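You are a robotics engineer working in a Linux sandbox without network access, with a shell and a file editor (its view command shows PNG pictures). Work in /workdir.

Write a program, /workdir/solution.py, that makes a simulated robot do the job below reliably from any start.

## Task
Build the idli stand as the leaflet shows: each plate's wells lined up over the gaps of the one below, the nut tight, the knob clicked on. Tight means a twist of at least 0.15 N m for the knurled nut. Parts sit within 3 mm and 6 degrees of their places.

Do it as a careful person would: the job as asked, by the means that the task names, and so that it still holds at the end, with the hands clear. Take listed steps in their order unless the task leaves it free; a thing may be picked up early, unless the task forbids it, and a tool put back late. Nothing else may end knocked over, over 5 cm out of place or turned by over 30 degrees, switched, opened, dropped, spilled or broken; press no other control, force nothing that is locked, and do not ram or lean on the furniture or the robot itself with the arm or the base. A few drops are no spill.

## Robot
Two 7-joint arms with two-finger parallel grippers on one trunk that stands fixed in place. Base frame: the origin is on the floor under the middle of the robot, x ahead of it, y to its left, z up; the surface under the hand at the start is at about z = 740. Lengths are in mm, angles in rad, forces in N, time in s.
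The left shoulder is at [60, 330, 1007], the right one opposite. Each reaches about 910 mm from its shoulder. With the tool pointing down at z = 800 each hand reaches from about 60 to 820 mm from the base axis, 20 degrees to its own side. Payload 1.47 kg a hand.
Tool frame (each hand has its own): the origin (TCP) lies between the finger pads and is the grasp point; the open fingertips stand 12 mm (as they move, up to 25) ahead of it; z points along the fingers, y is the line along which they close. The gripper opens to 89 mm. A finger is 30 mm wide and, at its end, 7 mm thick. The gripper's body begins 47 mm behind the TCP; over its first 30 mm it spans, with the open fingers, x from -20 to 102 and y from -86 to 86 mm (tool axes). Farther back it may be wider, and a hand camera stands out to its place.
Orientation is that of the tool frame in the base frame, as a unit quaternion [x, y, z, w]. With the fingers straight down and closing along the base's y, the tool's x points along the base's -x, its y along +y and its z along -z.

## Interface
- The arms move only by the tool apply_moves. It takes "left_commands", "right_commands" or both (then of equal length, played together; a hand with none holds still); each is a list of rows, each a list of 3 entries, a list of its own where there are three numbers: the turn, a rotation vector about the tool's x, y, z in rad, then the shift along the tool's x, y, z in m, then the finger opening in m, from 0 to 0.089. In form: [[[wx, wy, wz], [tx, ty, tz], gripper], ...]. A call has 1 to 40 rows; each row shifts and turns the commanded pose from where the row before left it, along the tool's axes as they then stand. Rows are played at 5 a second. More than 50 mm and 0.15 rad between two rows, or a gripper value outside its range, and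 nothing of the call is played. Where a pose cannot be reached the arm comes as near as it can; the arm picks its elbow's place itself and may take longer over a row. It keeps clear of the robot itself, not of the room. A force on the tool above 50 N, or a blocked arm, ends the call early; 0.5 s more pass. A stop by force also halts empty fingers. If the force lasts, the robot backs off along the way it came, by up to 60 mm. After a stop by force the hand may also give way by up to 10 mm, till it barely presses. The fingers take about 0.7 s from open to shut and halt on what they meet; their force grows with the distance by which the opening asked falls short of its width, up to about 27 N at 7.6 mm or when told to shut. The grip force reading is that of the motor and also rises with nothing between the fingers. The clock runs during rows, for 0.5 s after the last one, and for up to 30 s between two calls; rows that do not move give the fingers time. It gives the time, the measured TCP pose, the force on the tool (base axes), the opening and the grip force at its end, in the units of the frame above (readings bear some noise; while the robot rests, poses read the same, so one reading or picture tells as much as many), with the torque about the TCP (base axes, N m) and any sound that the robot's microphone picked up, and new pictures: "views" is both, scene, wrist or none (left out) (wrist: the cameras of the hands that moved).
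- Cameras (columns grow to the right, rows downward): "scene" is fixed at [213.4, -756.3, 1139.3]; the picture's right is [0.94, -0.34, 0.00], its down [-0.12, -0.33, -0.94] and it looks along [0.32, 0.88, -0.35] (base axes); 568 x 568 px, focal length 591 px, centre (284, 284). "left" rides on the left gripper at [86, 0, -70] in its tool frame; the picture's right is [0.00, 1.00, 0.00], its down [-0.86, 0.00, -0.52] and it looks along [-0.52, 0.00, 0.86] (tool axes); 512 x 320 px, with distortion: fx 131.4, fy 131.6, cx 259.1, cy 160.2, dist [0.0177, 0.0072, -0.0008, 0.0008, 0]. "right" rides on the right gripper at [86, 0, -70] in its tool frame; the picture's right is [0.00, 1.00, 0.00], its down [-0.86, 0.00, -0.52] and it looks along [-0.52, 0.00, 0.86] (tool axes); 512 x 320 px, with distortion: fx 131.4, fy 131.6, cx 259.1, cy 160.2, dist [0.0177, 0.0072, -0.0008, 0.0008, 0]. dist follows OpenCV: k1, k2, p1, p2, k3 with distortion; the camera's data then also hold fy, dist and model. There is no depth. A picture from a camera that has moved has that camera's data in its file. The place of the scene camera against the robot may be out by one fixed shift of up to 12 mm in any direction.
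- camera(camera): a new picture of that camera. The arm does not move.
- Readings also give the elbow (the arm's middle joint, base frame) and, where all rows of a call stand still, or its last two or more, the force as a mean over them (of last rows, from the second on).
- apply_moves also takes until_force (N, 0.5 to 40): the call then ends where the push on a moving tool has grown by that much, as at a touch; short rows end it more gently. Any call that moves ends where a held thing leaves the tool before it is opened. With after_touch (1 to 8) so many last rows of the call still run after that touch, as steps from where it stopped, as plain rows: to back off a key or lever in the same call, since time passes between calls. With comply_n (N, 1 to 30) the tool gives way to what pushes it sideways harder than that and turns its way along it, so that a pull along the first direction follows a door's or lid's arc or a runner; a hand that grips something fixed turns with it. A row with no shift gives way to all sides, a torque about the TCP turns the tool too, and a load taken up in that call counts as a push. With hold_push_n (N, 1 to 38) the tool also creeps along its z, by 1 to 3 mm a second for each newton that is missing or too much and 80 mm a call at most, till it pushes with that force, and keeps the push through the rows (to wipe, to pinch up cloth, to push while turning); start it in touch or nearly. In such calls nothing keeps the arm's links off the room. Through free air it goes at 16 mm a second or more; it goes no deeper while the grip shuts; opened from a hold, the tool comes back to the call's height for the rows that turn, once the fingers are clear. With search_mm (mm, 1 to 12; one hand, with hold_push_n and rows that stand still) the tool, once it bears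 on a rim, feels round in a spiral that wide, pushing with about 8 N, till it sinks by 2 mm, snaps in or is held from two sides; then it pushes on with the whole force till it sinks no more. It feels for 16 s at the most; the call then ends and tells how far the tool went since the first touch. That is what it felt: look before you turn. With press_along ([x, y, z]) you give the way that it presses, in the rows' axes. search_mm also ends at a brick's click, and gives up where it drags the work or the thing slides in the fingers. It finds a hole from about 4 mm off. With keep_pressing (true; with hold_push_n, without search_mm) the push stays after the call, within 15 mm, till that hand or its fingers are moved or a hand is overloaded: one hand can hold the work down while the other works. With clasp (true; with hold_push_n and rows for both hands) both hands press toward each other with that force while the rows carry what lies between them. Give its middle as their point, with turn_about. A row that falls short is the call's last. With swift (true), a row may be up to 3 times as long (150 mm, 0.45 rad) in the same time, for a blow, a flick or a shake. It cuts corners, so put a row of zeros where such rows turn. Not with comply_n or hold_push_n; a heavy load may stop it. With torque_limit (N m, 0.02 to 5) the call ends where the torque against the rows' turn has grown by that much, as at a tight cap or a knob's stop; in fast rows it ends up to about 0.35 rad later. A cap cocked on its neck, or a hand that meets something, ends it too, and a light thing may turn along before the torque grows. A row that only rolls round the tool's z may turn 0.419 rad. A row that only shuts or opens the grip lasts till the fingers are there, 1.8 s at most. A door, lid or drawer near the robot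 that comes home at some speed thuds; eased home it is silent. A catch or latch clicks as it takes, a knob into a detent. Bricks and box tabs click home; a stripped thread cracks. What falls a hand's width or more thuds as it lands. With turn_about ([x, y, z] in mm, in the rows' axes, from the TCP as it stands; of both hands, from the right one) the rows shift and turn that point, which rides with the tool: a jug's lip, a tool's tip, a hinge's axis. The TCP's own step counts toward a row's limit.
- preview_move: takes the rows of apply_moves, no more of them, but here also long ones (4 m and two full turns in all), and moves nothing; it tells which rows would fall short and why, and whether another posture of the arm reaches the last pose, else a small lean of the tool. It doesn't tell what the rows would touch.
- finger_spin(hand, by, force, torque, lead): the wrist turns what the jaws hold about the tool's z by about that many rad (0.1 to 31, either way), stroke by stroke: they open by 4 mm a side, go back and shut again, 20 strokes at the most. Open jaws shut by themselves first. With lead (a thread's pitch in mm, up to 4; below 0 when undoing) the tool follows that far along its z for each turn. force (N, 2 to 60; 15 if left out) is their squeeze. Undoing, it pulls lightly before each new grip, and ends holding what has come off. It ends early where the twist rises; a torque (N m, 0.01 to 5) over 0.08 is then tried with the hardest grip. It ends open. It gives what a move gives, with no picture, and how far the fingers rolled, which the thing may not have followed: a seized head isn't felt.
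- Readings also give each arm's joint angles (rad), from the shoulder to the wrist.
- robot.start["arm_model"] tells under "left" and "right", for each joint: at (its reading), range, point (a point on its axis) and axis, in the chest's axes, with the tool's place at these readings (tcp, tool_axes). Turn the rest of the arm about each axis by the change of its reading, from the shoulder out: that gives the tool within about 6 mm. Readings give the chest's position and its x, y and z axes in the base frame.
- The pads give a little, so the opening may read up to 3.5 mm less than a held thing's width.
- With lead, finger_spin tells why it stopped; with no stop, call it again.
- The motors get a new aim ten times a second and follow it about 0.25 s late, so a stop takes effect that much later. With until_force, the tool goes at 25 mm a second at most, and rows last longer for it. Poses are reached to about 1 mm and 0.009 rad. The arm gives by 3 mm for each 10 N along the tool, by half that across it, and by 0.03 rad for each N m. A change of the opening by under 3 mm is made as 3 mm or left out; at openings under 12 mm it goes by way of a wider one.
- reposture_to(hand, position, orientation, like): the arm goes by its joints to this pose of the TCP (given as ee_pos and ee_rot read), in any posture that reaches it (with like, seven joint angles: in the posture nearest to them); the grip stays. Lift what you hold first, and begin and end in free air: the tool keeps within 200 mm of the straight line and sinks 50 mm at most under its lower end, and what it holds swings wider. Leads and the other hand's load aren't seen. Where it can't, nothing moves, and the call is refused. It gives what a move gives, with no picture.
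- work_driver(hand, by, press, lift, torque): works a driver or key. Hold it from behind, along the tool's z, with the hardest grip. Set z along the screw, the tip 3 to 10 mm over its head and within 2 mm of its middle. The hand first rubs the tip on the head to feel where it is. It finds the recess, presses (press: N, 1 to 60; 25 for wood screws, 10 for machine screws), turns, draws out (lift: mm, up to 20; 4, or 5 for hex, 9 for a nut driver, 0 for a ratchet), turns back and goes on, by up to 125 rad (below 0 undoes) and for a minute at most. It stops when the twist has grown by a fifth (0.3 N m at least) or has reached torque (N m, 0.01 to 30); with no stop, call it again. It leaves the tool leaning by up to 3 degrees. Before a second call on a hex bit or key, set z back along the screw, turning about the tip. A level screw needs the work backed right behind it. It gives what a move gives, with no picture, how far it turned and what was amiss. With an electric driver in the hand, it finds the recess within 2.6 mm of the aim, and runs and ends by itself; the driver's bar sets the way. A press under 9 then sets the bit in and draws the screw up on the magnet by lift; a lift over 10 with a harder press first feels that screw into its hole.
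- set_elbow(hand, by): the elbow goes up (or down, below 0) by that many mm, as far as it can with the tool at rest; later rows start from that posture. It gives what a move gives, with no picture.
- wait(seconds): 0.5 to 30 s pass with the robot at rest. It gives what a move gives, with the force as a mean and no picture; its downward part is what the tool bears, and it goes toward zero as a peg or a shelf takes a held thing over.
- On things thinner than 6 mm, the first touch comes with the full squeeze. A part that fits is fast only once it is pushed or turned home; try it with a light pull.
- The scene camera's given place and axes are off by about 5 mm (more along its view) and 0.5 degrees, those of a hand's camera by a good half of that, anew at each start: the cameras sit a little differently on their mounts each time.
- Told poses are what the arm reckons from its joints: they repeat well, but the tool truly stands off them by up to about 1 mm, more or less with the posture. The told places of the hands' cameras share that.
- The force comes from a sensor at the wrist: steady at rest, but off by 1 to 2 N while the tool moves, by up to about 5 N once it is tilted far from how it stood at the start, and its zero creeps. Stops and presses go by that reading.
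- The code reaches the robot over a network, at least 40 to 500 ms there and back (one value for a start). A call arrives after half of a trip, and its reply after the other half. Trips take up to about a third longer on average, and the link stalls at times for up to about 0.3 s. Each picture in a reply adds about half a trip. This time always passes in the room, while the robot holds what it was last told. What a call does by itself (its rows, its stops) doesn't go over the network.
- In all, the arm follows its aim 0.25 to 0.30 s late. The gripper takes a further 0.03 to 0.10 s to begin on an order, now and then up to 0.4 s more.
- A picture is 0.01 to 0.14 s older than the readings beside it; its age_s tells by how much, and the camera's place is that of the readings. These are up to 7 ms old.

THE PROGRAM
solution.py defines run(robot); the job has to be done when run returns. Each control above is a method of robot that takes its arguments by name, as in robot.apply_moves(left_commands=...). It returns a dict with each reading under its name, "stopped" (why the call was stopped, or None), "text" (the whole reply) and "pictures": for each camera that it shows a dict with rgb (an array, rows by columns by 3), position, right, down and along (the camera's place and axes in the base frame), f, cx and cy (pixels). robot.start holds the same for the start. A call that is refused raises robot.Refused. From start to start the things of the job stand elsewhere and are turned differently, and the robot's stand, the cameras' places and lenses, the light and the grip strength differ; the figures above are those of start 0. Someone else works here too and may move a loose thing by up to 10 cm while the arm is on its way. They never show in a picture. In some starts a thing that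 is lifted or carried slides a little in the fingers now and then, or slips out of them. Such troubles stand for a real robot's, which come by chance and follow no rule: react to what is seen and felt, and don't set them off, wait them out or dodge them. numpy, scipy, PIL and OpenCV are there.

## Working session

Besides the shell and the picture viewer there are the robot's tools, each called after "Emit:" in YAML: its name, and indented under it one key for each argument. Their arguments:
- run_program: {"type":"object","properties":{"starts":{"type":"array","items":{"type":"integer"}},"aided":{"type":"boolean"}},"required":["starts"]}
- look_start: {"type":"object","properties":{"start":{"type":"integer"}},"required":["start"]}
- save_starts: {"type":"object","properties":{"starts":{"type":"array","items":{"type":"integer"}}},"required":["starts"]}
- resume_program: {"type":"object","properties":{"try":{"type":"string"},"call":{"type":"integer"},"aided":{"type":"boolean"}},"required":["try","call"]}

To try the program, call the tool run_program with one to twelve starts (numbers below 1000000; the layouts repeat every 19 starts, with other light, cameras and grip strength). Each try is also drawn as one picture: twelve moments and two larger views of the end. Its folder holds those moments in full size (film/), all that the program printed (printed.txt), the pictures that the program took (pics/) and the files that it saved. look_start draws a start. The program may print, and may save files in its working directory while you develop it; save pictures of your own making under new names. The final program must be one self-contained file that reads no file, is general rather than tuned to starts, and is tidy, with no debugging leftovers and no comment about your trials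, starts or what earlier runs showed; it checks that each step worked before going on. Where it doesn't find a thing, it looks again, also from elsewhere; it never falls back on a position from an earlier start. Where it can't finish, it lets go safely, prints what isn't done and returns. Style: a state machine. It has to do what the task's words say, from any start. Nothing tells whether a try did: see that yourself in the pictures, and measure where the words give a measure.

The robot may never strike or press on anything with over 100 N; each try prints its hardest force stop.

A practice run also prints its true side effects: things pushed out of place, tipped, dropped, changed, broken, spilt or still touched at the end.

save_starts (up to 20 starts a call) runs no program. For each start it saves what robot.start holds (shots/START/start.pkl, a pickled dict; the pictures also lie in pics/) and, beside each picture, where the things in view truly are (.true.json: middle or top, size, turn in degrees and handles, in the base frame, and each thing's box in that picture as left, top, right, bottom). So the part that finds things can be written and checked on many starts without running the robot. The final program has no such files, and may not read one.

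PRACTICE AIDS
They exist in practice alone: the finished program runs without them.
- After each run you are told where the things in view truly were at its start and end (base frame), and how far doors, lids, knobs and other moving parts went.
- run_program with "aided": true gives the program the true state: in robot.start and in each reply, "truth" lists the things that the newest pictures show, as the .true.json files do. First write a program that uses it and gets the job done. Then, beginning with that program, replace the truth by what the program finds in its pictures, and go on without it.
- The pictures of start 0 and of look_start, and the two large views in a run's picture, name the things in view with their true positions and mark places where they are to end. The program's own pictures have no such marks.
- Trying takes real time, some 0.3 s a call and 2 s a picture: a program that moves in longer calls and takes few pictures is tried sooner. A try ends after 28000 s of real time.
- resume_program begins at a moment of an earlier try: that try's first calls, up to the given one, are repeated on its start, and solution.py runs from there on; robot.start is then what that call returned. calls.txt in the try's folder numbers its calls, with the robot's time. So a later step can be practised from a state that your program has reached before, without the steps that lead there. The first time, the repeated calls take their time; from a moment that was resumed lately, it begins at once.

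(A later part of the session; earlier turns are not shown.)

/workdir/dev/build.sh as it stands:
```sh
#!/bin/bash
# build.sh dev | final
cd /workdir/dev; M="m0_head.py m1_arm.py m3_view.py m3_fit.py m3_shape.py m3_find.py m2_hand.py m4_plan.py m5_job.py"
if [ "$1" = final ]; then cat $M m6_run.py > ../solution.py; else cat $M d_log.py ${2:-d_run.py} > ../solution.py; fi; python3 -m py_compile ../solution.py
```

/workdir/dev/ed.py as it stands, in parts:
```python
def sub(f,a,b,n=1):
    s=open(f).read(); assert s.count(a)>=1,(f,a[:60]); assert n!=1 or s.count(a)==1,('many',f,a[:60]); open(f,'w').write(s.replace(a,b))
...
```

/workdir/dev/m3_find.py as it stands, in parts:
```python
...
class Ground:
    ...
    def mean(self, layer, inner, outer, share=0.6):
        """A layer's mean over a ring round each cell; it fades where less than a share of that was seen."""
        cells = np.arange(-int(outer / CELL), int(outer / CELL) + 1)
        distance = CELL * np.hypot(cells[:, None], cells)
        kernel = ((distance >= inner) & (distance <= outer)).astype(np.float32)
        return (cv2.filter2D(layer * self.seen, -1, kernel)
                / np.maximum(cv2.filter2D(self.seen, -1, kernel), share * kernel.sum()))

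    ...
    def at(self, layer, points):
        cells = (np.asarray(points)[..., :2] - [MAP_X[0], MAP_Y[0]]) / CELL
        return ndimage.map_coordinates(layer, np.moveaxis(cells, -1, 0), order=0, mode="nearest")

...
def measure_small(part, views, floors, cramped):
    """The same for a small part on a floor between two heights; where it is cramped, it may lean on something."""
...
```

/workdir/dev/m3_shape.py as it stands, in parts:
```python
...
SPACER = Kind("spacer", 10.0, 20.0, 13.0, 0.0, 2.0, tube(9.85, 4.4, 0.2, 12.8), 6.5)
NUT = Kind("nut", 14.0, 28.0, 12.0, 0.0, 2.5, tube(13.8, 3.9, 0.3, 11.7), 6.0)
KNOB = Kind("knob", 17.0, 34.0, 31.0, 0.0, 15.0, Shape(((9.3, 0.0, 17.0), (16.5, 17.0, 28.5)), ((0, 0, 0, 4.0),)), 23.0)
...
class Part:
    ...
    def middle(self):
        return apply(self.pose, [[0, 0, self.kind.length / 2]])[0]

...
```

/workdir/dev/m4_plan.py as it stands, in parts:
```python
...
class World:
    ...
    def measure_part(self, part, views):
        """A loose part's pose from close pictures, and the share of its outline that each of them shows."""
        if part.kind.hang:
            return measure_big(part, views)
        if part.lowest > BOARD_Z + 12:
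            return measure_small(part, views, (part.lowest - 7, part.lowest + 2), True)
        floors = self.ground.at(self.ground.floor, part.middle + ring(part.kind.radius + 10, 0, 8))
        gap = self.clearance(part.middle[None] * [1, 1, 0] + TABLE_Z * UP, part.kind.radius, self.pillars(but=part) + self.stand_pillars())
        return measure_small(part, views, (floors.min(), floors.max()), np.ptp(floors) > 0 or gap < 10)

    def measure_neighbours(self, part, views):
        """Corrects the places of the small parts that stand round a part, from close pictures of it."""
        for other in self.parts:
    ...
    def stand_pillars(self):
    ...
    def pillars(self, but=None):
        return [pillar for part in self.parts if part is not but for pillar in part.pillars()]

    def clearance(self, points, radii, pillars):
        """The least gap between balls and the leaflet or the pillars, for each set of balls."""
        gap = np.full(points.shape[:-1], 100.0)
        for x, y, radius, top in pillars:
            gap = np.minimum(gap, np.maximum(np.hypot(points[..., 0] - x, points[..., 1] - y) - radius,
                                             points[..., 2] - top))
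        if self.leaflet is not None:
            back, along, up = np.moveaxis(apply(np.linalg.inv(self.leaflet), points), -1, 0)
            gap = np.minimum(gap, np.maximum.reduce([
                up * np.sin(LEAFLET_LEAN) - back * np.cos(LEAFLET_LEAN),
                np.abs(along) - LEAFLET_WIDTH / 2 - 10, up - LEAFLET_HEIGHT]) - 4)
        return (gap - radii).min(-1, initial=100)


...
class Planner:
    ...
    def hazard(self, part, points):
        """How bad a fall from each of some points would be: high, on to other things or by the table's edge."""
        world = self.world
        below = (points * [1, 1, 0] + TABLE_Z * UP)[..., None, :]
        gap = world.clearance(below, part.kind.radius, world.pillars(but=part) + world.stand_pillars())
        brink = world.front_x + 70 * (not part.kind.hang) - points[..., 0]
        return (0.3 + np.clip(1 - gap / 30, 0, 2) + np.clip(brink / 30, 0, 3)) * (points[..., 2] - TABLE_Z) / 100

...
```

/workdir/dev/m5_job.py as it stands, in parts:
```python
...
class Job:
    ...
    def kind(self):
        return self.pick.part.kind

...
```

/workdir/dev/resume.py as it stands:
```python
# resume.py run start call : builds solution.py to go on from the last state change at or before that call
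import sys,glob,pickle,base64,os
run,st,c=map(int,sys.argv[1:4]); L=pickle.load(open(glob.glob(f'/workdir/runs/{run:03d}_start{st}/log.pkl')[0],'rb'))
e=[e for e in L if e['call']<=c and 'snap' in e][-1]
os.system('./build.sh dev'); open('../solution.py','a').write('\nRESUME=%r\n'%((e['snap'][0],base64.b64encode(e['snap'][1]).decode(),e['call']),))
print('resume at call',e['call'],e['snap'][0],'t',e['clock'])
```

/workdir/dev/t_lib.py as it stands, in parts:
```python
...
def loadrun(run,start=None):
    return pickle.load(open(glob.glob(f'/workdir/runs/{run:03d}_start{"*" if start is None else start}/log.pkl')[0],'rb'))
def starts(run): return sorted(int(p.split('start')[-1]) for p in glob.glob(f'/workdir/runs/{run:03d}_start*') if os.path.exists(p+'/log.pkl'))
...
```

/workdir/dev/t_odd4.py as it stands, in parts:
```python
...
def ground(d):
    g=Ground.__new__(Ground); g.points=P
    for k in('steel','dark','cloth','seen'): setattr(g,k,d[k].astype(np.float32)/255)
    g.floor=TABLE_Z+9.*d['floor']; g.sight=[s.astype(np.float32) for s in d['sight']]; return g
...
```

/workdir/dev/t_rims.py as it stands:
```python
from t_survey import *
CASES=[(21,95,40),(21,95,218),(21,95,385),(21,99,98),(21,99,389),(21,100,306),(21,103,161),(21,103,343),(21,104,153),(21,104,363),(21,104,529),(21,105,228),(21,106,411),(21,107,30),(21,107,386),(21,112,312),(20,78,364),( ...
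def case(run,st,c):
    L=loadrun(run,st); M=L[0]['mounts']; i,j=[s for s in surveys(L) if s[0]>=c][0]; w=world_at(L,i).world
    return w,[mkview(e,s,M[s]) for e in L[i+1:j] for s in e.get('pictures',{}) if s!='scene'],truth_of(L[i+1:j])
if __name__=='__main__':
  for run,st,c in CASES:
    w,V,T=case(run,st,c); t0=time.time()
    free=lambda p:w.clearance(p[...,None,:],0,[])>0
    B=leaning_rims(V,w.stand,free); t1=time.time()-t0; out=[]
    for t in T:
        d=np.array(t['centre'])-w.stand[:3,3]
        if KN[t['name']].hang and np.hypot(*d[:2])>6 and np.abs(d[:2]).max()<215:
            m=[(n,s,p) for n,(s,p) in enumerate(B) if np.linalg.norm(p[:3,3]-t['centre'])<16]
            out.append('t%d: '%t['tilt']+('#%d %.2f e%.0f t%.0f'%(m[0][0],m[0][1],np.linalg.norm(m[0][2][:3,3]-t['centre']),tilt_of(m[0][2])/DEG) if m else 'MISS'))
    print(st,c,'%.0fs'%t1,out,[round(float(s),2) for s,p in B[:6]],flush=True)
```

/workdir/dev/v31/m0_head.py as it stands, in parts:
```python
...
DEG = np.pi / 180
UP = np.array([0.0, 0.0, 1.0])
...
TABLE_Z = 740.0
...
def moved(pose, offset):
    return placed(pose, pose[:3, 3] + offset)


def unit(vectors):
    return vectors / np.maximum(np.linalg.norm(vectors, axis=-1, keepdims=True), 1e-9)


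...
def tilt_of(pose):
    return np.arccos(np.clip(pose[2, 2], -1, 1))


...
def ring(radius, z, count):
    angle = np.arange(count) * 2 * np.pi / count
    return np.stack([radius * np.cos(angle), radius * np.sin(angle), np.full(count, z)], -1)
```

```bash
cd /workdir/dev; cat m3_find.py; cat m3_fit.py
```

```text
# ---------------------------------------------------------------------------- finding things

CELL = 2.5
MAP_X, MAP_Y = np.arange(200, 970, CELL), np.arange(-500, 760, CELL)


class Ground:
    """Maps of what lies at one height, fused from pictures taken from above.

    Colours are judged against the table's own green, which takes out each camera's cast."""

    def __init__(self, views, z):
        self.points = np.stack(np.meshgrid(MAP_X, MAP_Y, [z], indexing="ij"), -1)[:, :, 0]
        total, weights = 0.0, 1e-6
        for view in views:
            pixels = view.project(self.points)
            seen = sample(view.open, pixels) > 0.99
            glare = sample(view.glare(), pixels)
            if (seen & (glare < 0.1)).sum() < 1000:
                continue
            red, green, blue = np.moveaxis(np.log(sample(view.rgb, pixels) + 12), -1, 0)
            tints = np.stack([red - green, blue - green, (red + green + blue) / 3], -1)
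            shown = tints[seen & (glare < 0.1)]
            table = np.median(shown[shown[:, 0] <= np.percentile(shown[:, 0], 20)], 0)
            red, blue, light = np.moveaxis(tints - table, -1, 0)
            grey = 0.6 * red + 0.8 * blue
            layers = np.clip([(grey - 0.03) / 0.07 * (red < 0.4), (-grey - 0.1) / 0.15, (-light - 0.3) / 0.4,
                              (red - blue - 0.3) / 0.1 * (np.abs(grey) < 0.14), (red - 0.38) / 0.1 * (grey > 0)], 0, 1)
            rays = np.moveaxis(self.points - view.eye, -1, 0)
            weight = seen * 0.002 ** glare * (300 / np.linalg.norm(rays, axis=0)) ** 6
            total, weights = total + weight * np.vstack([layers, rays / rays[2]]), weights + weight
        self.seen = np.pad((weights > 1e-3)[3:-3, 3:-3], 3).astype(np.float32)
        self.steel, self.brass, self.dark, wood, self.cloth, *self.sight = (total / weights).astype(np.float32)
        self.floor = np.where(self.mean(wood, 0, 8) > 0.45, BOARD_Z, TABLE_Z)

    def mean(self, layer, inner, outer, share=0.6):
        """A layer's mean over a ring round each cell; it fades where less than a share of that was seen."""
        cells = np.arange(-int(outer / CELL), int(outer / CELL) + 1)
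        distance = CELL * np.hypot(cells[:, None], cells)
        kernel = ((distance >= inner) & (distance <= outer)).astype(np.float32)
        return (cv2.filter2D(layer * self.seen, -1, kernel)
                / np.maximum(cv2.filter2D(self.seen, -1, kernel), share * kernel.sum()))

    def blobs(self, score, least, apart):
        """The places where a score peaks, the best first."""
        score, found = cv2.GaussianBlur(score, (0, 0), 0.8), []
        while score.max() > least:
            found.append(self.points[np.unravel_index(score.argmax(), score.shape)])
            score[np.linalg.norm(self.points - found[-1], axis=-1) < apart] = 0
        return found

    def discs(self, radius):
        return self.blobs(self.mean(self.steel, radius - 10, radius) - self.mean(self.steel, radius, radius + 10)
                          - (1 - self.mean(self.steel, 0, radius - 10)), 0.18, 30)

    def spots(self, layer, least):
        return self.blobs(self.mean(layer, 0, 8) - self.mean(layer, 15, 22), least, 18)

    def at(self, layer, points):
        cells = (np.asarray(points)[..., :2] - [MAP_X[0], MAP_Y[0]]) / CELL
        return ndimage.map_coordinates(layer, np.moveaxis(cells, -1, 0), order=0, mode="nearest")

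    def standing(self, kind, place):
        """A small part that shows at a place of the map, upright on the table or on a board."""
        floor = np.median(self.at(self.floor, place + ring(kind.radius + 10, 0, 15)))
        sight = np.array([self.at(layer, [place])[0] for layer in self.sight])
        middle = place + sight * (floor + 0.65 * kind.length - place[2])
        return Part(kind, shift(*middle[:2], floor))


def find_leaflet(views):
    """The frame at the middle of the leaflet's lower edge, x to its back; None if not seen."""
    ground, best = Ground(views, TABLE_Z + 3), (0.7, None)
    along = np.arange(-LEAFLET_WIDTH / 2, LEAFLET_WIDTH / 2, 2 * CELL)
    for yaw in np.arange(-20, 21) * DEG:
        kernel = np.zeros((101, 191), np.float32)
        for back, sign in ((6, 1), (12, 1), (-6, -1), (-12, -1)):
            cells = np.rint((back * heading(yaw) + along[:, None] * heading(yaw + np.pi / 2)) / CELL).astype(int)
            kernel[cells[:, 0] + 50, cells[:, 1] + 95] += sign / (2 * len(along))
        score = cv2.filter2D(ground.steel, -1, kernel, borderType=cv2.BORDER_REPLICATE)
        if score.max() > best[0]:
            best = score.max(), shift(*ground.points[np.unravel_index(score.argmax(), score.shape)]) @ turn("z", yaw)
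    return best[1]


def near_views(views, point, count=3):
    """The views that show a point best."""
    def worth(view):
        pixels = view.project(point + ring(25, 0, 8))
        return sample(view.open, pixels[None]).mean() / np.linalg.norm(view.eye - point) ** 2
    return sorted(views, key=worth)[-count:]


def best_yaw(pose, views, height=0.0):
    """A plate's frame, turned so that its wells lie on the most edges."""
    outline = (WELLS + STEAM_HOLES).raised(height)
    return max(pose @ turn("z", np.arange(0, WELL_PITCH, 4 * DEG)),
               key=lambda turned: support(outline, turned, views, 1.5).mean())


def measure_disc(guesses, views):
    """A disc near the best guess at its rim: the share of the rim and of the wells that show, and the disc
    taken as a plate and as the hood."""
    views, close = near_views(views, guesses[0][:3, 3], 5), near_views(views, guesses[0][:3, 3])
    rims = [fit(RIM, guess, close, [3, 3, 4, 0.07, 0.07, 0]) for guess in guesses]
    rim, _ = max(rims, key=lambda found: found[1].mean() - 0.1 * tilt_of(found[0]))
    plate, _ = fit(PLATE.shape, best_yaw(rim @ shift(0, 0, -PLATE.rim_z), close), close, [2, 2, 1, 0.03, 0.03, 0.04])
    hood, _ = fit(HOOD.shape, rim @ shift(0, 0, -HOOD.rim_z), close, [2, 2, 2, 0.04, 0.04, 0])
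    return np.sort(support(RIM, rim, views))[1:].mean(), support(WELLS, plate, close).max(), Part(PLATE, plate), Part(HOOD, hood)


def edge_planes(view, points):
    """For a grid in space, the planes in which a picture shows edges through it, as 3 x 3 tensors."""
    colour = view.rgb @ OPPONENT / (cv2.blur(view.rgb.mean(2), (7, 7))[..., None] + 25)
    slopes = np.stack(np.gradient(colour, axis=(1, 0)), -1)
    tensor = cv2.GaussianBlur((np.swapaxes(slopes, -1, -2) @ slopes).reshape(*colour.shape[:2], 4), (0, 0), 0.8)
    tensor *= (cv2.erode(view.open, np.ones((5, 5))) / (tensor[..., 0] + tensor[..., 3] + 0.04 ** 2))[..., None]
    pixels = view.project(points).astype(np.float32)
    moves = np.stack(np.gradient(pixels, axis=(0, 1, 2)), -1)
    moves /= np.linalg.norm(moves, axis=(-1, -2), keepdims=True) + 1e-6
    seen = sample(tensor, pixels.reshape(len(pixels), -1, 2)).reshape(*points.shape[:3], 2, 2)
    return np.swapaxes(moves, -1, -2) @ seen @ moves


def leaning_rims(views, centre, in_air):
    """The likeliest frames for the rim of a disc that rests near the stand, at whatever tilt."""
    step = 5.0
    across, reach = np.arange(-56, 57) * step, int(PLATE.radius / step) + 1
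    points = centre + np.stack(np.meshgrid(across, across, TABLE_Z + step * np.arange(36), indexing="ij"), -1)
    planes = sum(edge_planes(view, points) for view in views).reshape(*points.shape[:3], 9) * in_air(points)[..., None]
    rim, inner, found = ring(PLATE.radius - 1, 0, 24), across[reach:-reach], []
    for tilt in np.arange(0, 82, 9) * DEG:
        for pose in turn("z", np.linspace(0, 2 * np.pi, int(40 * np.sin(tilt)) + 1, endpoint=False)) @ turn("y", tilt):
            cells = np.rint(apply(pose, rim) / step).astype(int)
            first = np.array([reach, reach, -cells[:, 2].min()])
            score = sum(planes[i:i + len(inner), j:j + len(inner), k:k + 7]
                        @ (np.eye(3) - 2.5 * np.outer(way, way)).astype(np.float32).ravel()
                        for (i, j, k), way in zip(first + cells, apply(pose, unit(np.cross(UP, rim)))))
            score[np.hypot(inner[:, None], inner) < 55] = 0
            for cell in np.argwhere((score == ndimage.maximum_filter(score, 9)) & (score > 0.6 * score.max())):
                found.append((score[tuple(cell)], placed(pose, points[tuple(first + cell)])))
    best = []
    for _, pose in sorted(found, key=lambda entry: -entry[0]):
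        if len(best) < 6 and all(np.linalg.norm((pose - other)[:3, 2:] * [70, 1]) > 25 for other in best):
            best.append(pose)
    return best


def find_discs(ground, views, wanted, fallen):
    """The plates and the hood, of those that lie flat and the fallen; one under another is to be left till later."""
    tips = [shift(0, 0, 10) @ turn("z", way * DEG) @ turn("y", 0.2) for way in (0, 90, 180, 270)]
    flat = [measure_disc([shift(*place) @ guess for guess in [np.eye(4), shift(0, 0, -8)] + tips], views)
            for place in ground.discs(PLATE.radius)[:12]]
    best = []
    for shown, wells, plate, hood in sorted(flat + fallen, key=lambda found: -found[0]):
        if shown > 0.3 and all(np.linalg.norm(plate.middle - other.middle) > 45 for _, other, _ in best):
            plate.doubt = hood.doubt = 3 * max(0.0, 0.58 - shown)
            best.append((wells, plate, hood))
    best = sorted(best[:sum(kind.hang > 0 for kind in wanted)], key=lambda found: found[0])
    discs = [hood if n == 0 and (wells < 0.45 or PLATE not in wanted) else plate for n, (wells, plate, hood) in enumerate(best)]
    for one, other in combinations(discs, 2):
        if np.linalg.norm((one.middle - other.middle)[:2]) < 2 * PLATE.radius - 12:
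            min(one, other, key=lambda disc: disc.middle[2] + 30 * tilt_of(disc.pose)).doubt += 1.5
    return discs


def find_parts(ground, views, wanted, fallen):
    """The loose parts in pictures from above."""
    parts = find_discs(ground, views, wanted, fallen)
    parts += [ground.standing(SPACER, place) for place in ground.spots(ground.brass, 0.15)]
    steel = ground.steel.copy()
    for part in parts:
        steel[np.linalg.norm((ground.points - part.middle)[..., :2], axis=-1) < part.kind.radius + 4] = 0
    crowded = ground.mean(np.maximum(steel, 2 * ground.cloth), 23, 31, 0.3)
    score = ground.mean(steel, 0, 8) - 2.5 * crowded - 0.3 * (1 - ground.mean(ground.seen, 23, 31, 1))
    places = ground.blobs(score, 0.3, 32)[:5] if KNOB in wanted else []
    bulks = [ground.at(ground.mean(steel + 1.5 * ground.dark, 0, 18), [place])[0] for place in places]
    black = np.clip(sum(bulks[:2]) / 2, 0.9, 1.35) if NUT in wanted else -1
    for place, bulk in zip(places, bulks):
        parts.append(ground.standing(KNOB if bulk > black else NUT, place))
        parts[-1].doubt = 2.5 * max(0.0, 0.75 - ground.at(score, [place])[0])
    return parts


def measure_big(part, views):
    """A disc's pose from close pictures, and the share of its outline that each of them shows."""
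    kind, spin = part.kind, 0.01 * (part.kind is PLATE)

    def settle(outline, rim):
        pose, _ = fit(outline, rim @ shift(0, 0, -kind.rim_z), views, [3, 3, 4, 0.05, 0.05, 3 * spin])
        return fit(outline, pose, views, [1.5, 1.5, 2, 0.03, 0.03, 2 * spin])

    if part.measured and part.overturned:
        return settle(kind.underside, part.rim @ turn("x", np.pi))
    upright = settle(kind.shape, part.rim)
    if kind is PLATE and not part.measured:
        upright = best_fit([upright, settle(kind.shape, Part(kind, best_yaw(upright[0], views)).rim)])
    if fit(HUB, upright[0], views, [1, 1, 1, 0, 0, 0])[1].mean() > 0.33:
        return upright
    return best_fit([upright, settle(kind.underside, part.rim @ turn("x", np.pi))])


def measure_small(part, views, floors, cramped):
    """The same for a small part on a floor between two heights; where it is cramped, it may lean on something."""
    kind, eye = part.kind, np.mean([view.eye for view in views], 0)
    steady = (66, 96, 180) if kind is KNOB else (90,)

    def leans(pose):
        return np.abs(tilt_of(pose) / DEG - np.array([0, *steady])).min() > 1.5

    def worth(found):
        there, tilt = Part(kind, found[0]), tilt_of(found[0])
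        unlikely = 0.025 * (tilt > 3 * DEG) + (tilt > 20 * DEG and leans(found[0])) * (0.02 if cramped else 0.2)
        return (found[1].mean() - unlikely
                - 0.04 * max(floors[0] - 2.5 - there.lowest, 0) - 0.01 * np.clip(there.lowest - floors[1] - 2, 0, 8)
                - 0.004 * max(np.linalg.norm((there.middle - part.middle)[:2]) - 6, 0))

    def resting(tip, middle, way, floor):
        pose = shift(*middle) @ tip @ shift(0, 0, -kind.length / 2)
        return moved(pose, way * (floor - Part(kind, pose).lowest) / way[2])

    def standing(offsets):
        return max((fit(kind.shape, resting(np.eye(4), part.middle + offset, UP, floor), views, [4, 4, 2.5, 0, 0, 0])
                    for offset in offsets for floor in set(floors)), key=worth)

    def tipped(tilts, places, spread):
        fits = [fit(kind.shape, resting(turn("z", way) @ turn("y", tilt * DEG), *place, np.mean(floors)), views, spread)
                for tilt in tilts for way in np.arange(0, 360, 25 + 600 / min(tilt, 183 - tilt)) * DEG for place in places]
        fits.sort(key=worth, reverse=True)
        return fits[:1] + [fit(kind.shape, pose, views, spread) for pose, _ in fits[:5]]

    known = fit(kind.shape, part.pose, views, [2, 2, 2, 0.05 * (part.lying or leans(part.pose)), 0.05 * leans(part.pose), 0])
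    if part.measured and worth(known) > 0.68:
        return known
    upright = standing(np.vstack([np.zeros(3), ring(10, 0, 4)]))
    if worth(upright) < 0.4:
        upright = max(upright, standing(ring(19, 0, 8)), key=worth)
    upright = fit(kind.shape, upright[0], views, [2, 2, 2, 0, 0, 0])
    seen = Part(kind, upright[0]).middle
    places = (part.middle, UP), (seen, seen - eye)
    others = tipped((16, 40, 65, 90), places, [3, 3, 3, 0.12, 0.12, 0])
    for tilt in steady:
        others += tipped([tilt], places, [2, 3, 3, 0.12 * (tilt < 180), 0, 0])
    found = max([upright] + [found for found in others if tilt_of(found[0]) > 8 * DEG], key=worth)
    return known if part.measured and worth(known) > worth(found) - 0.1 else found


def measure_held(kind, expected, view):
    """Where a part lies in the fingers, and the share of its outline that the picture shows there.

    The camera sees a small part from the side, so it tells no more than its height."""
    if not kind.hang:
        return fit(kind.shape, expected, [view], [0, 0, 2, 0, 0, 0])
    spin = 0.05 * (kind is PLATE)
    closing = expected[:3, :3].T @ view.tool[:3, 1]
    steady = fit(kind.shape, expected, [view], [0, 0, 0.7, 0, 0, spin])
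    spread = [3, 3, 3, 0.06, 0.06, spin] if kind is PLATE else [3, 0.3, 3, 0.005, 0.06, 0]
    slid = best_fit(fit(kind.shape, expected @ about_middle(kind, twist(np.r_[0, 0, 0, angle * closing])), [view], spread)
                    for angle in np.arange(-16, 17, 8) * DEG)
    return slid if slid[1][0] > steady[1][0] + 0.12 else steady


# ------------------------------------------------------------------------- fitting outlines

OPPONENT = np.array([[0.33, 0.33, 0.33], [0.9, -0.9, 0.0], [0.0, -0.7, 0.7]], np.float32).T
PIXEL_STEP = 0.5


class Edges:
    """The edges that a picture shows across an outline, within some pixels of it."""

    def __init__(self, view, pose, outline, reach):
        points, tangents = outline(apply(np.linalg.inv(pose), [view.eye])[0])
        pixels = view.project(apply(pose, points))
        along = unit(view.project(apply(pose, points + 0.1 * tangents)) - pixels)
        normal = along[:, ::-1] * [1, -1]
        self.offsets = np.arange(-reach, reach + 0.01, PIXEL_STEP)
        line = pixels[:, None] + np.arange(-reach - 1, reach + 1.01, PIXEL_STEP)[:, None] * normal[:, None]
        colour = sum(sample(view.rgb, line + step * along[:, None]) for step in (-0.8, 0, 0.8)) / 3
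        slope = np.linalg.norm((colour[:, 2:] - colour[:, :-2]) @ OPPONENT, axis=2)
        slope /= colour.mean((1, 2))[:, None] + 25
        before, here, after = slope[:, :-2], slope[:, 1:-1], slope[:, 2:]
        in_sight = ndimage.minimum_filter1d(sample(view.open, line), 5)[:, 2:-2] > 0.99
        peaks = in_sight & (here > before) & (here >= after)
        seen = in_sight[:, len(self.offsets) // 2]
        moves = np.array([view.project(apply(pose @ twist(step), points)) - pixels for step in 1e-3 * np.eye(6)])
        self.strength = (peaks * here ** 2 / (here ** 2 + 0.05 ** 2))[seen]
        self.weight = (peaks * np.sqrt(here))[seen]
        self.places = (self.offsets + PIXEL_STEP * (after - before) / np.maximum(4 * here - 2 * before - 2 * after, 1e-6))[seen]
        self.jacobian = 1e3 * (moves * normal).sum(2).T[seen]
        self.pixels, self.normal = pixels[seen], normal[seen]

    def nearest(self, tolerance):
        """For each point of the outline, the offset of its edge and how far that can be trusted."""
        closeness = np.exp(-0.5 * np.clip(self.places / tolerance, -9, 9) ** 2)
        best = np.arange(len(closeness)), (closeness * self.strength * self.weight).argmax(1)
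        trust = (closeness * self.strength)[best]
        return self.places[best] * (trust > 0), trust


def support(outline, pose, views, tolerance=1.0):
    """For each view, the share of an outline that lies on edges."""
    edges = [Edges(view, pose, outline, 3) for view in views]
    return np.array([e.nearest(tolerance)[1].sum() / (len(e.jacobian) + 3) for e in edges])


def likeliest_step(edges, spread):
    """The change of pose that puts an outline on the most edges, by narrowing random draws."""
    table = ndimage.gaussian_filter1d(np.vstack([e.strength for e in edges]), 0.9 / PIXEL_STEP, mode="constant")
    table = np.pad(table, ((0, 0), (1, 1)))
    jacobian = np.vstack([e.jacobian for e in edges]) / PIXEL_STEP
    dice, rows = np.random.default_rng(0), np.arange(len(table))
    best = np.zeros((1, 6))
    for scale in (1, 0.4, 0.2, 0.1):
        steps = np.vstack([best, best[dice.integers(len(best), size=1500)] + scale * spread * dice.normal(size=(1500, 6))])
        columns = np.clip(np.rint(steps @ jacobian.T).astype(int) + table.shape[1] // 2, 0, table.shape[1] - 1)
        score = table[rows, columns].mean(1) - 0.0008 * ((steps / np.maximum(spread, 1e-9)) ** 2).sum(1)
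        best = steps[np.argsort(-score)[:40]]
    return best[0]


def fit(outline, pose, views, spread):
    """The pose near a guess at which an outline lies on edges, and for each view the share that does.

    spread tells how far the guess may be out along and about its own axes."""
    spread, total = np.asarray(spread, float), np.zeros(6)
    for scale, reach in ((1, 14), (0.35, 6)):
        edges = [Edges(view, pose, outline, reach) for view in views]
        if sum(len(e.jacobian) for e in edges) < 10:
            return pose, np.zeros(len(views))
        step = likeliest_step(edges, scale * spread)
        pose, total = pose @ twist(step), total + step
    for tolerance in (1.2, 1.0, 0.8, 0.8):
        edges = [Edges(view, pose, outline, 3) for view in views]
        offset, trust = map(np.concatenate, zip(*[e.nearest(tolerance) for e in edges]))
        jacobian = np.vstack([e.jacobian for e in edges]) * spread
        weighted = jacobian.T * trust / 0.7 ** 2
        step = spread * np.linalg.solve(weighted @ jacobian + np.eye(6), weighted @ offset - total / np.maximum(spread, 1e-9))
        pose, total = pose @ twist(step), total + step
    return pose, support(outline, pose, views)


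def best_fit(fits):
    return max(fits, key=lambda found: found[1].mean())


def segments(ends, spacing):
    """Points along straight edges, and their directions."""
    pieces = [np.linspace(a, b, int(np.linalg.norm(b - a) / spacing) + 2) for a, b in ends]
    return np.vstack(pieces), np.vstack([np.tile(unit(p[-1] - p[0]), (len(p), 1)) for p in pieces])


def calibrate(views):
    """A camera's true seat on the gripper, from the edges of the open fingers in its pictures."""
    views = [copy(view) for view in views]
    for view in views:
        view.pose, view.open = MOUNT, np.pad(np.ones_like(view.open)[2:-2, 2:-2], 2)
    edges = segments(apply(np.linalg.inv(MOUNT), np.vstack([GRIPPER_EDGES, GRIPPER_EDGES * [1, -1, 1]])), 1.0)
    seen_at, _ = fit(lambda eye: edges, MOUNT, views, [1.8, 1.8, 3.6, 0.004, 0.004, 0.004])
    return MOUNT @ np.linalg.inv(seen_at) @ MOUNT
```

```bash
cd /workdir/dev; export OMP_NUM_THREADS=1; cat > t_tmp.py <<'EOF'
from t_choose import *
import collections
for run,st in [(33,168),(32,161)]+[(r,s) for r in (27,31) for s in starts(r)]:
  L=loadrun(run,st); T=None
  for e in L:
    if e.get('truth'): T=e['truth']
    for name,g,(pose,sh) in e.get('fits',[]):
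        if name!='part' or not T: continue
        kn=e['extra']['kind']; k={'knob':KNOB,'nut':NUT,'spacer':SPACER}.get(kn)
        if not k or tilt_of(pose)<0.5 or sh.mean()<0.45: continue
        p=Part(k,pose); c=[t for t in T if KN.get(t['name']) is k]
        if not c: continue
        t=min(c,key=lambda t:np.linalg.norm(t['centre']-p.middle))
        side=[s for s in e['pictures']][0]; eye=np.array(e['pictures'][side]['position'])
        print(run,st,e['call'],kn,len(sh),'tilt %.0f/%d'%(tilt_of(pose)/DEG,t['tilt']),'err',(p.middle-t['centre']).round(1),'low %.1f'%p.lowest,'ray',unit(eye-p.middle).round(1),t['centre'])
EOF
python3 t_tmp.py
```

```text
33 168 815 knob 2 tilt 180/180 err [2.  0.9 1.1] low 743.1 ray [-0.7 -0.2  0.7] [649.0, -70.0, 755.0]
33 168 820 knob 2 tilt 180/180 err [2.9 0.8 0.9] low 742.9 ray [-0.8 -0.2  0.6] [649.0, -70.0, 755.0]
33 168 821 knob 3 tilt 180/180 err [2.9 0.7 0.9] low 742.9 ray [-0.9 -0.   0.4] [649.0, -70.0, 755.0]
33 168 840 knob 2 tilt 96/96 err [ 1.2 -0.5 -3.2] low 745.1 ray [-0.2  0.4  0.9] [387.0, -52.0, 766.0]
33 168 845 knob 2 tilt 96/96 err [ 1.  -0.5 -3.5] low 744.9 ray [-0.3  0.5  0.8] [387.0, -52.0, 766.0]
33 168 846 knob 3 tilt 96/96 err [ 0.2  0.  -2.3] low 746.1 ray [-0.2  0.2  1. ] [387.0, -52.0, 766.0]
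33 168 861 knob 2 tilt 96/96 err [ 1.4 -0.7 -3.4] low 744.9 ray [-0.3  0.5  0.8] [384.0, -57.0, 766.0]
33 168 866 knob 2 tilt 96/96 err [ 1.5 -0.9 -3.6] low 744.7 ray [-0.3  0.5  0.8] [384.0, -57.0, 766.0]
33 168 867 knob 3 tilt 96/96 err [ 0.8 -0.5 -2.5] low 745.8 ray [-0.2  0.2  1. ] [384.0, -57.0, 766.0]
33 168 882 knob 2 tilt 96/96 err [ 1.3 -0.2 -3.1] low 745.2 ray [-0.3  0.5  0.8] [383.0, -57.0, 766.0]
33 168 883 knob 3 tilt 96/96 err [ 0.4  0.3 -1.9] low 746.5 ray [-0.2  0.2  1. ] [383.0, -57.0, 766.0]
32 161 588 nut 2 tilt 90/90 err [ 0.9  0.9 -0.9] low 747.3 ray [-0.3  0.3  0.9] [386.0, -115.0, 762.0]
32 161 589 nut 3 tilt 90/90 err [ 1.3  0.7 -1.5] low 746.7 ray [-0.1  0.1  1. ] [386.0, -115.0, 762.0]
27 150 327 spacer 2 tilt 85/90 err [-1.3  1.5 -0.5] low 738.2 ray [ 0.7 -0.3  0.7] [548.0, 556.0, 749.0]
27 150 405 spacer 2 tilt 86/90 err [-0.2  0.9 -2.1] low 736.7 ray [-0.1 -0.4  0.9] [548.0, 556.0, 749.0]
27 150 414 spacer 2 tilt 96/90 err [ 0.  -1.3 -3.3] low 735.3 ray [0.2 0.2 1. ] [548.0, 556.0, 749.0]
27 150 423 spacer 2 tilt 87/90 err [-0.1  0.3 -1.3] low 737.5 ray [-0.2 -0.2  1. ] [548.0, 556.0, 749.0]
27 150 424 spacer 3 tilt 89/90 err [-0.2  0.2 -1.7] low 737.3 ray [-0.  0.  1.] [548.0, 556.0, 749.0]
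27 151 103 spacer 2 tilt 88/90 err [-1.4  0.7 -0.9] low 747.1 ray [ 0.7 -0.1  0.7] [514.0, -123.0, 758.0]
27 151 406 spacer 2 tilt 88/90 err [-0.2  1.  -0.6] low 747.4 ray [ 0.6 -0.5  0.7] [514.0, -123.0, 758.0]
27 151 414 spacer 2 tilt 89/90 err [ 0.  -0.5 -1.7] low 746.4 ray [-0.  -0.2  1. ] [514.0, -123.0, 758.0]
27 151 415 spacer 3 tilt 91/90 err [ 0.2 -0.9 -1.7] low 746.3 ray [-0.3  0.1  1. ] [514.0, -123.0, 758.0]
27 151 429 spacer 2 tilt 93/90 err [-0.4  0.6 -1.9] low 745.9 ray [ 0.3 -0.4  0.9] [399.0, -173.0, 758.0]
27 151 430 spacer 3 tilt 91/90 err [-0.5  0.7 -2.3] low 745.8 ray [ 0.1 -0.1  1. ] [399.0, -173.0, 758.0]
31 153 455 spacer 2 tilt 91/90 err [-0.7 -1.2 -0.5] low 738.5 ray [0.5 0.5 0.7] [574.0, 78.0, 749.0]
31 153 460 spacer 2 tilt 92/90 err [-0.3 -0.4 -0.8] low 738.2 ray [0.4 0.5 0.8] [574.0, 78.0, 749.0]
31 153 461 spacer 3 tilt 91/90 err [-0.7 -0.5 -0.8] low 738.3 ray [0.7 0.4 0.6] [574.0, 78.0, 749.0]
31 153 478 spacer 2 tilt 89/90 err [ 0.8 -1.2 -0. ] low 748.0 ray [-0.4  0.6  0.6] [396.0, 240.0, 758.0]
31 153 488 spacer 2 tilt 89/90 err [ 0.4  0.3 -0.8] low 747.2 ray [0.  0.2 1. ] [396.0, 240.0, 758.0]
31 153 489 spacer 3 tilt 90/90 err [ 0.3  0.4 -1.3] low 746.8 ray [ 0.3 -0.   1. ] [396.0, 240.0, 758.0]
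31 153 550 spacer 2 tilt 89/90 err [ 1.4 -0.6 -0.5] low 747.6 ray [-0.8 -0.   0.7] [368.0, 227.0, 758.0]
31 153 561 spacer 2 tilt 90/90 err [ 0.4  0.2 -2.3] low 745.8 ray [-0.3 -0.2  0.9] [368.0, 227.0, 758.0]
31 153 562 spacer 3 tilt 90/90 err [ 0.2  0.  -2.1] low 746.0 ray [-0. -0.  1.] [368.0, 227.0, 758.0]
31 155 506 nut 2 tilt 86/90 err [  6.6  -5.5 -14.9] low 723.9 ray [-0.7  0.2  0.7] [796.0, 321.0, 753.0]
31 155 569 nut 2 tilt 93/90 err [  7.5  -5.3 -16.7] low 722.2 ray [-0.7  0.2  0.7] [796.0, 321.0, 753.0]
31 155 635 nut 2 tilt 81/90 err [-175.  -258.1  114.3] low 852.8 ray [0.4 0.1 0.9] [796.0, 321.0, 753.0]
31 155 642 nut 2 tilt 91/90 err [ 1.2 -0.5  0. ] low 739.1 ray [-0.7  0.2  0.6] [796.0, 321.0, 753.0]
31 155 651 nut 2 tilt 90/90 err [0.9 0.3 0.2] low 739.4 ray [-0.5 -0.6  0.6] [796.0, 321.0, 753.0]
31 155 652 nut 3 tilt 90/90 err [ 1.2  0.5 -0.3] low 738.9 ray [-0.8 -0.5  0.4] [796.0, 321.0, 753.0]
31 155 667 nut 2 tilt 90/90 err [ 0.9 -0.8 -0. ] low 748.1 ray [-0.8 -0.   0.6] [539.0, -125.0, 762.0]
31 155 683 nut 2 tilt 90/90 err [-0.3  0.3 -1.1] low 747.1 ray [ 0.6 -0.   0.8] [539.0, -125.0, 762.0]
31 155 689 nut 2 tilt 67/90 err [ -0.3   5.5 -13.5] low 733.7 ray [-0.2  0.3  0.9] [539.0, -125.0, 762.0]
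31 155 698 nut 2 tilt 87/90 err [ -0.1   6.9 -20.1] low 727.8 ray [-0.  -0.3  1. ] [539.0, -125.0, 762.0]
31 155 748 nut 2 tilt 91/90 err [-0.5  1.5 -1.7] low 746.4 ray [ 0.2 -0.7  0.6] [539.0, -125.0, 762.0]
31 155 754 nut 2 tilt 96/90 err [ 0.5 -1.1 -4.6] low 743.1 ray [-0.2  0.4  0.9] [539.0, -125.0, 762.0]
31 155 759 nut 2 tilt 83/90 err [  2.9  -2.5 -11.3] low 736.3 ray [-0.1  0.1  1. ] [539.0, -125.0, 762.0]
31 155 821 nut 2 tilt 88/90 err [-0.6  1.5 -1.3] low 746.7 ray [ 0.2 -0.7  0.6] [539.0, -125.0, 762.0]
31 155 829 nut 2 tilt 89/90 err [-1.6  1.6 -2.3] low 745.9 ray [ 0.1 -0.5  0.9] [539.0, -125.0, 762.0]
31 155 830 nut 3 tilt 84/90 err [-1.9  2.4 -3. ] low 744.7 ray [ 0.1 -0.1  1. ] [539.0, -125.0, 762.0]
31 155 839 nut 2 tilt 107/90 err [  0.3   5.5 -14.1] low 733.1 ray [-0.1  0.2  1. ] [539.0, -125.0, 762.0]
31 155 903 nut 2 tilt 87/90 err [-0.5  1.4 -1.3] low 746.7 ray [ 0.2 -0.7  0.6] [539.0, -125.0, 762.0]
31 155 909 nut 2 tilt 111/90 err [  0.2   5.5 -13.9] low 733.2 ray [-0.2  0.3  0.9] [539.0, -125.0, 762.0]
31 155 1019 nut 2 tilt 87/90 err [-0.5  1.2 -1.2] low 746.7 ray [ 0.2 -0.7  0.6] [539.0, -125.0, 762.0]
31 155 1025 nut 2 tilt 110/90 err [ -0.9   6.  -12. ] low 735.1 ray [-0.2  0.3  0.9] [539.0, -125.0, 762.0]
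31 155 1033 nut 2 tilt 91/90 err [ 0.3 -0.7 -3.7] low 744.4 ray [-0.4  0.2  0.9] [539.0, -125.0, 762.0]
31 155 1041 nut 2 tilt 78/90 err [ -0.    6.5 -14.8] low 732.6 ray [-0.1  0.2  1. ] [539.0, -125.0, 762.0]
31 155 1105 nut 2 tilt 87/90 err [-0.6  1.2 -1.3] low 746.6 ray [ 0.3 -0.7  0.6] [539.0, -125.0, 762.0]
31 155 1111 nut 2 tilt 111/90 err [ -0.3   5.2 -14.1] low 733.0 ray [-0.2  0.3  0.9] [539.0, -125.0, 762.0]
31 156 745 knob 2 tilt 66/65 err [-0.5 -0.3 -2.9] low 737.4 ray [0.2 0.2 1. ] [690.0, 157.0, 755.0]
31 156 750 knob 2 tilt 66/65 err [-0.7 -0.2 -2.8] low 737.5 ray [0.2 0.2 1. ] [690.0, 157.0, 755.0]
31 156 751 knob 3 tilt 65/65 err [-0.7 -0.3 -3. ] low 737.0 ray [-0.  -0.1  1. ] [690.0, 157.0, 755.0]
31 156 767 knob 2 tilt 66/66 err [ 2.9  2.1 -1.8] low 747.4 ray [-0.6 -0.4  0.7] [487.0, -67.0, 764.0]
31 156 775 knob 2 tilt 64/66 err [ 1.   1.8 -3. ] low 745.9 ray [-0.2  0.1  1. ] [487.0, -67.0, 764.0]
31 156 776 knob 3 tilt 65/66 err [ 0.7  1.5 -2.2] low 746.9 ray [0.1 0.1 1. ] [487.0, -67.0, 764.0]
31 161 356 spacer 2 tilt 49/43 err [-0.2 -1.5 -1.7] low 737.8 ray [-0.4  0.7  0.6] [620.0, 496.0, 751.0]
31 161 364 spacer 2 tilt 47/43 err [-0.4  1.2 -3.4] low 736.2 ray [ 0.2 -0.2  1. ] [620.0, 496.0, 751.0]
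31 161 365 spacer 3 tilt 45/43 err [-0.5  1.5 -3.3] low 736.4 ray [ 0.  -0.4  0.9] [620.0, 496.0, 751.0]
31 161 495 nut 2 tilt 90/90 err [-1.6  0.6 -1.3] low 737.8 ray [ 0.7 -0.3  0.6] [513.0, 0.0, 753.0]
31 161 500 nut 2 tilt 90/90 err [-1.6  0.5 -1. ] low 738.2 ray [ 0.7 -0.3  0.6] [513.0, 0.0, 753.0]
31 161 501 nut 3 tilt 92/90 err [-1.5  0.6 -1.2] low 737.9 ray [ 0.6 -0.6  0.4] [513.0, 0.0, 753.0]
31 161 521 nut 2 tilt 91/90 err [ 1.   1.8 -1.2] low 746.9 ray [-0.3 -0.7  0.6] [389.0, -113.0, 762.0]
31 161 528 nut 2 tilt 89/90 err [ 0.3  1.2 -3.1] low 745.1 ray [-0.3 -0.   1. ] [389.0, -113.0, 762.0]
31 161 529 nut 3 tilt 89/90 err [ 0.2  0.9 -2.7] low 745.4 ray [0. 0. 1.] [389.0, -113.0, 762.0]
31 163 446 nut 2 tilt 75/38 err [-111.4  118.6  119.2] low 857.4 ray [ 0.3 -0.3  0.9] [720.0, 0.0, 753.0]
31 163 454 nut 2 tilt 35/38 err [-0.3  0.6 -2.9] low 737.5 ray [-0.2 -0.1  1. ] [720.0, 0.0, 753.0]
31 163 462 nut 2 tilt 37/38 err [ 0.9  0.5 -1.3] low 738.9 ray [-0.  -0.7  0.7] [720.0, 0.0, 753.0]
31 163 463 nut 3 tilt 37/38 err [ 0.7  0.8 -1.4] low 738.8 ray [-0.5 -0.6  0.6] [720.0, 0.0, 753.0]
31 163 588 knob 2 tilt 64/65 err [ 2.1  1.1 -2. ] low 737.9 ray [-0.3 -0.7  0.7] [724.0, -432.0, 755.0]
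31 163 595 knob 2 tilt 62/65 err [ 1.1  0.3 -3.4] low 736.1 ray [-0.1  0.2  1. ] [724.0, -432.0, 755.0]
31 163 596 knob 3 tilt 64/65 err [ 0.7  0.1 -2.4] low 737.5 ray [ 0.2 -0.   1. ] [724.0, -432.0, 755.0]
31 167 607 nut 2 tilt 119/156 err [  42.5 -300.4   21.1] low 757.3 ray [ 0.5 -0.7  0.6] [497.0, 108.0, 751.0]
31 167 623 nut 2 tilt 52/156 err [  44.9 -303.5   24.8] low 761.4 ray [ 0.4 -0.6  0.7] [497.0, 108.0, 751.0]
31 167 643 nut 2 tilt 54/156 err [  43.6 -303.2   24.4] low 761.0 ray [ 0.1 -0.8  0.6] [497.0, 108.0, 751.0]
31 167 811 nut 2 tilt 58/156 err [  46.4 -297.7   20.4] low 756.7 ray [ 0.4 -0.7  0.6] [497.0, 108.0, 751.0]
31 167 818 nut 2 tilt 30/156 err [  44.  -296.9   27.3] low 766.6 ray [-0.4 -0.   0.9] [497.0, 108.0, 751.0]
31 167 825 nut 2 tilt 35/156 err [  44.2 -294.5   21.2] low 759.5 ray [ 0.5 -0.3  0.8] [497.0, 108.0, 751.0]
31 167 832 nut 2 tilt 30/156 err [  47.5 -299.8   20.2] low 759.4 ray [-0.5 -0.   0.9] [497.0, 108.0, 751.0]
31 167 840 nut 2 tilt 41/156 err [  46.6 -300.6   28. ] low 765.6 ray [ 0.5 -0.3  0.8] [497.0, 108.0, 751.0]
31 167 1007 nut 2 tilt 120/156 err [  44.5 -302.9   23.5] low 759.7 ray [ 0.5 -0.7  0.6] [497.0, 108.0, 751.0]
31 167 1023 nut 2 tilt 54/156 err [  45.8 -303.1   24.7] low 761.3 ray [ 0.4 -0.6  0.6] [497.0, 108.0, 751.0]
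31 167 1043 nut 2 tilt 33/156 err [  41.2 -296.8   22. ] low 760.7 ray [ 0.5 -0.4  0.8] [497.0, 108.0, 751.0]
31 168 380 spacer 2 tilt 89/90 err [ 0.4 -0.4 -0.3] low 738.8 ray [-0.6  0.5  0.7] [591.0, 552.0, 749.0]
31 168 388 spacer 2 tilt 89/90 err [ 0.3 -0.5 -0.8] low 738.3 ray [0.  0.4 0.9] [591.0, 552.0, 749.0]
31 168 389 spacer 3 tilt 89/90 err [ 0.4 -0.5 -1.1] low 738.0 ray [-0.  0.  1.] [591.0, 552.0, 749.0]
31 168 1081 knob 2 tilt 56/65 err [ 0.3  1.8 -1.7] low 745.9 ray [ 0.6 -0.5  0.7] [438.0, -149.0, 764.0]
31 168 1089 knob 2 tilt 64/65 err [ 1.9  0.3 -2.4] low 746.5 ray [-0.1 -0.1  1. ] [438.0, -149.0, 764.0]
31 168 1090 knob 3 tilt 64/65 err [ 1.7  0.2 -2.1] low 746.7 ray [-0.1  0.1  1. ] [438.0, -149.0, 764.0]
31 170 814 knob 2 tilt 100/100 err [ 0.4 -2.  -1.5] low 737.9 ray [-0.4  0.6  0.7] [631.0, 285.0, 758.0]
31 170 821 knob 2 tilt 98/100 err [-0.6  1.9 -1.9] low 738.0 ray [ 0.4 -0.5  0.8] [631.0, 285.0, 758.0]
31 170 822 knob 3 tilt 99/100 err [-0.7  2.2 -2.2] low 737.5 ray [ 0.2 -0.7  0.7] [631.0, 285.0, 758.0]
31 170 837 knob 2 tilt 97/96 err [ 2.3  1.7 -1.2] low 746.9 ray [-0.5 -0.6  0.7] [391.0, -170.0, 766.0]
31 170 845 knob 2 tilt 98/96 err [-1.8  2.9 -1.8] low 746.1 ray [ 0.1 -0.5  0.9] [391.0, -170.0, 766.0]
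31 170 846 knob 3 tilt 95/96 err [-0.8  1.4 -0.3] low 748.1 ray [ 0.1 -0.2  1. ] [391.0, -170.0, 766.0]
```

```bash
cd /workdir/dev; cat ed.py; cat > /tmp/e.py <<'EOF'
import sys; sys.path.insert(0,'.')
from ed import *
sub('m4_plan.py','''        floors = self.ground.at(self.ground.floor, part.middle + ring(part.kind.radius + 10, 0, 8))
        gap = self.clearance(part.middle[None] * [1, 1, 0] + TABLE_Z * UP, part.kind.radius, self.pillars(but=part) + self.stand_pillars())
        return measure_small(part, views, (floors.min(), floors.max()), np.ptp(floors) > 0 or gap < 10)
''','''        floors = self.ground.at(self.ground.floor, part.middle + ring(part.kind.radius + 10, 0, 8))
        gap = self.floor_gap(part, part.middle)
        pose, shown = measure_small(part, views, (floors.min(), floors.max()), np.ptp(floors) > 0 or gap < 10)
        sunk, ray = np.clip(floors.min() - 1.3 - Part(part.kind, pose).lowest, 0, 3), views[-1].eye - pose[:3, 3]
        return moved(pose, sunk * ray / max(ray[2], np.hypot(*ray[:2]))), shown
''')
sub('m4_plan.py','''    def clearance(self, points, radii, pillars):''','''    def floor_gap(self, part, points):
        """The room that a part would have round it on the table below each of some points."""
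        below = (points * [1, 1, 0] + TABLE_Z * UP)[..., None, :]
        return self.clearance(below, part.kind.radius, self.pillars(but=part) + self.stand_pillars())

    def clearance(self, points, radii, pillars):''')
sub('m4_plan.py','''        world = self.world
        below = (points * [1, 1, 0] + TABLE_Z * UP)[..., None, :]
        gap = world.clearance(below, part.kind.radius, world.pillars(but=part) + world.stand_pillars())
        brink = world.front_x + 70 * (not part.kind.hang) - points[..., 0]
''','''        gap = self.world.floor_gap(part, points)
        brink = self.world.front_x + 70 * (not part.kind.hang) - points[..., 0]
''')
EOF
python3 /tmp/e.py; python3 resume.py 31 153 627; sed -n 299,308p ../runs/031_start153/trace.txt | cut -c1-140
```

```text
def sub(f,a,b,n=1):
    s=open(f).read(); assert s.count(a)>=1,(f,a[:60]); assert n!=1 or s.count(a)==1,('many',f,a[:60]); open(f,'w').write(s.replace(a,b))
def between(f,a,b,new):
    s=open(f).read(); i=s.index(a); j=s.index(b,i+1) if b else len(s); open(f,'w').write(s[:i]+new+s[j:])
resume at call 627 carry t 1398.2
[11 t1389 c622 cpu2] approach 
     held [ 0.  -0.   0.1] 0.0 deg [69.]
[11 t1398 c627 cpu0] grasp open 26.0
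     held [-0.  0.  0.] 0.0 deg [59.]
!! INJECT nut 113 of 142
!! carry: the nut has left the fingers
[11 t1409 c632 cpu0] recover 
!! regrip: the right arm fell short
[11 t1425 c639 cpu0] recover 
!! set_down: the right arm was stopped: stopped in row 19 (right hand): the force on the tool passed its limit at 69 N (the readings are fro
```

```bash
cd /workdir/dev; python3 resume.py 31 153 632
```

```text
resume at call 632 regrip t 1408.9
```

Emit:
resume_program:
  try: "031_start153"
  call: 632
  aided: true

```text
start 153: the program ran to its end; ended at 1717 s after 75 calls; force stops 0; side effects: none; picture: runs/034_start153/film.png
truly, at the start (base frame, mm): idli stand foot middle [482.0, 54.0, 832.0], turned -116.0 degrees; idli plate middle [393.0, 411.0, 759.0], turned 100.0 degrees; brass spacer middle [500.0, 459.0, 755.0], turned 169.0 degrees; idli plate middle [393.0, 239.0, 759.0], turned 165.0 degrees; brass spacer middle [535.0, 200.0, 759.0], turned 90.0 degrees; idli plate middle [547.0, 325.0, 759.0], turned 130.0 degrees; brass spacer middle [595.0, 200.0, 759.0], turned 90.0 degrees; idli plate middle [376.0, -124.0, 759.0], turned -170.0 degrees; brass spacer middle [517.0, -84.0, 759.0], turned 90.0 degrees; idli plate middle [377.0, -296.0, 759.0], turned 115.0 degrees; brass spacer middle [519.0, -334.0, 759.0], turned 90.0 degrees; drip hood middle [530.0, -209.0, 759.0], turned 90.0 degrees; knurled nut middle [577.0, -83.0, 755.0], turned 90.0 degrees; black lifting knob middle [579.0, -333.0, 764.0], turned 90.0 degrees; hood board middle [453.0, -209.0, 749.0], turned -90.0 degrees; plate board middle [470.0, 325.0, 749.0], turned -90.0 degrees
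truly, at the end (base frame, mm): idli stand foot middle [484.0, 55.0, 832.0], turned -123.0 degrees; idli plate middle [484.0, 55.0, 839.0], turned 83.0 degrees; brass spacer middle [484.0, 54.0, 831.0], turned 163.0 degrees; idli plate middle [484.0, 55.0, 767.0], turned 143.0 degrees; brass spacer middle [484.0, 55.0, 807.0], turned 83.0 degrees; idli plate middle [484.0, 54.0, 815.0], turned 143.0 degrees; brass spacer middle [484.0, 55.0, 879.0], turned -119.0 degrees; idli plate middle [484.0, 55.0, 791.0], turned -157.0 degrees; brass spacer middle [484.0, 55.0, 783.0], turned 83.0 degrees; idli plate middle [484.0, 54.0, 863.0], turned 23.0 degrees; brass spacer middle [484.0, 54.0, 855.0], turned 76.0 degrees; drip hood middle [484.0, 54.0, 887.0], turned 90.0 degrees; knurled nut middle [484.0, 55.0, 903.0], turned 72.0 degrees; black lifting knob middle [484.0, 55.0, 928.0], turned 109.0 degrees; plate board middle [470.0, 325.0, 749.0], turned -90.0 degrees; folded orange t-shirt middle [485.0, -744.0, 771.0], turned -89.0 degrees
The idli stand is built.
```

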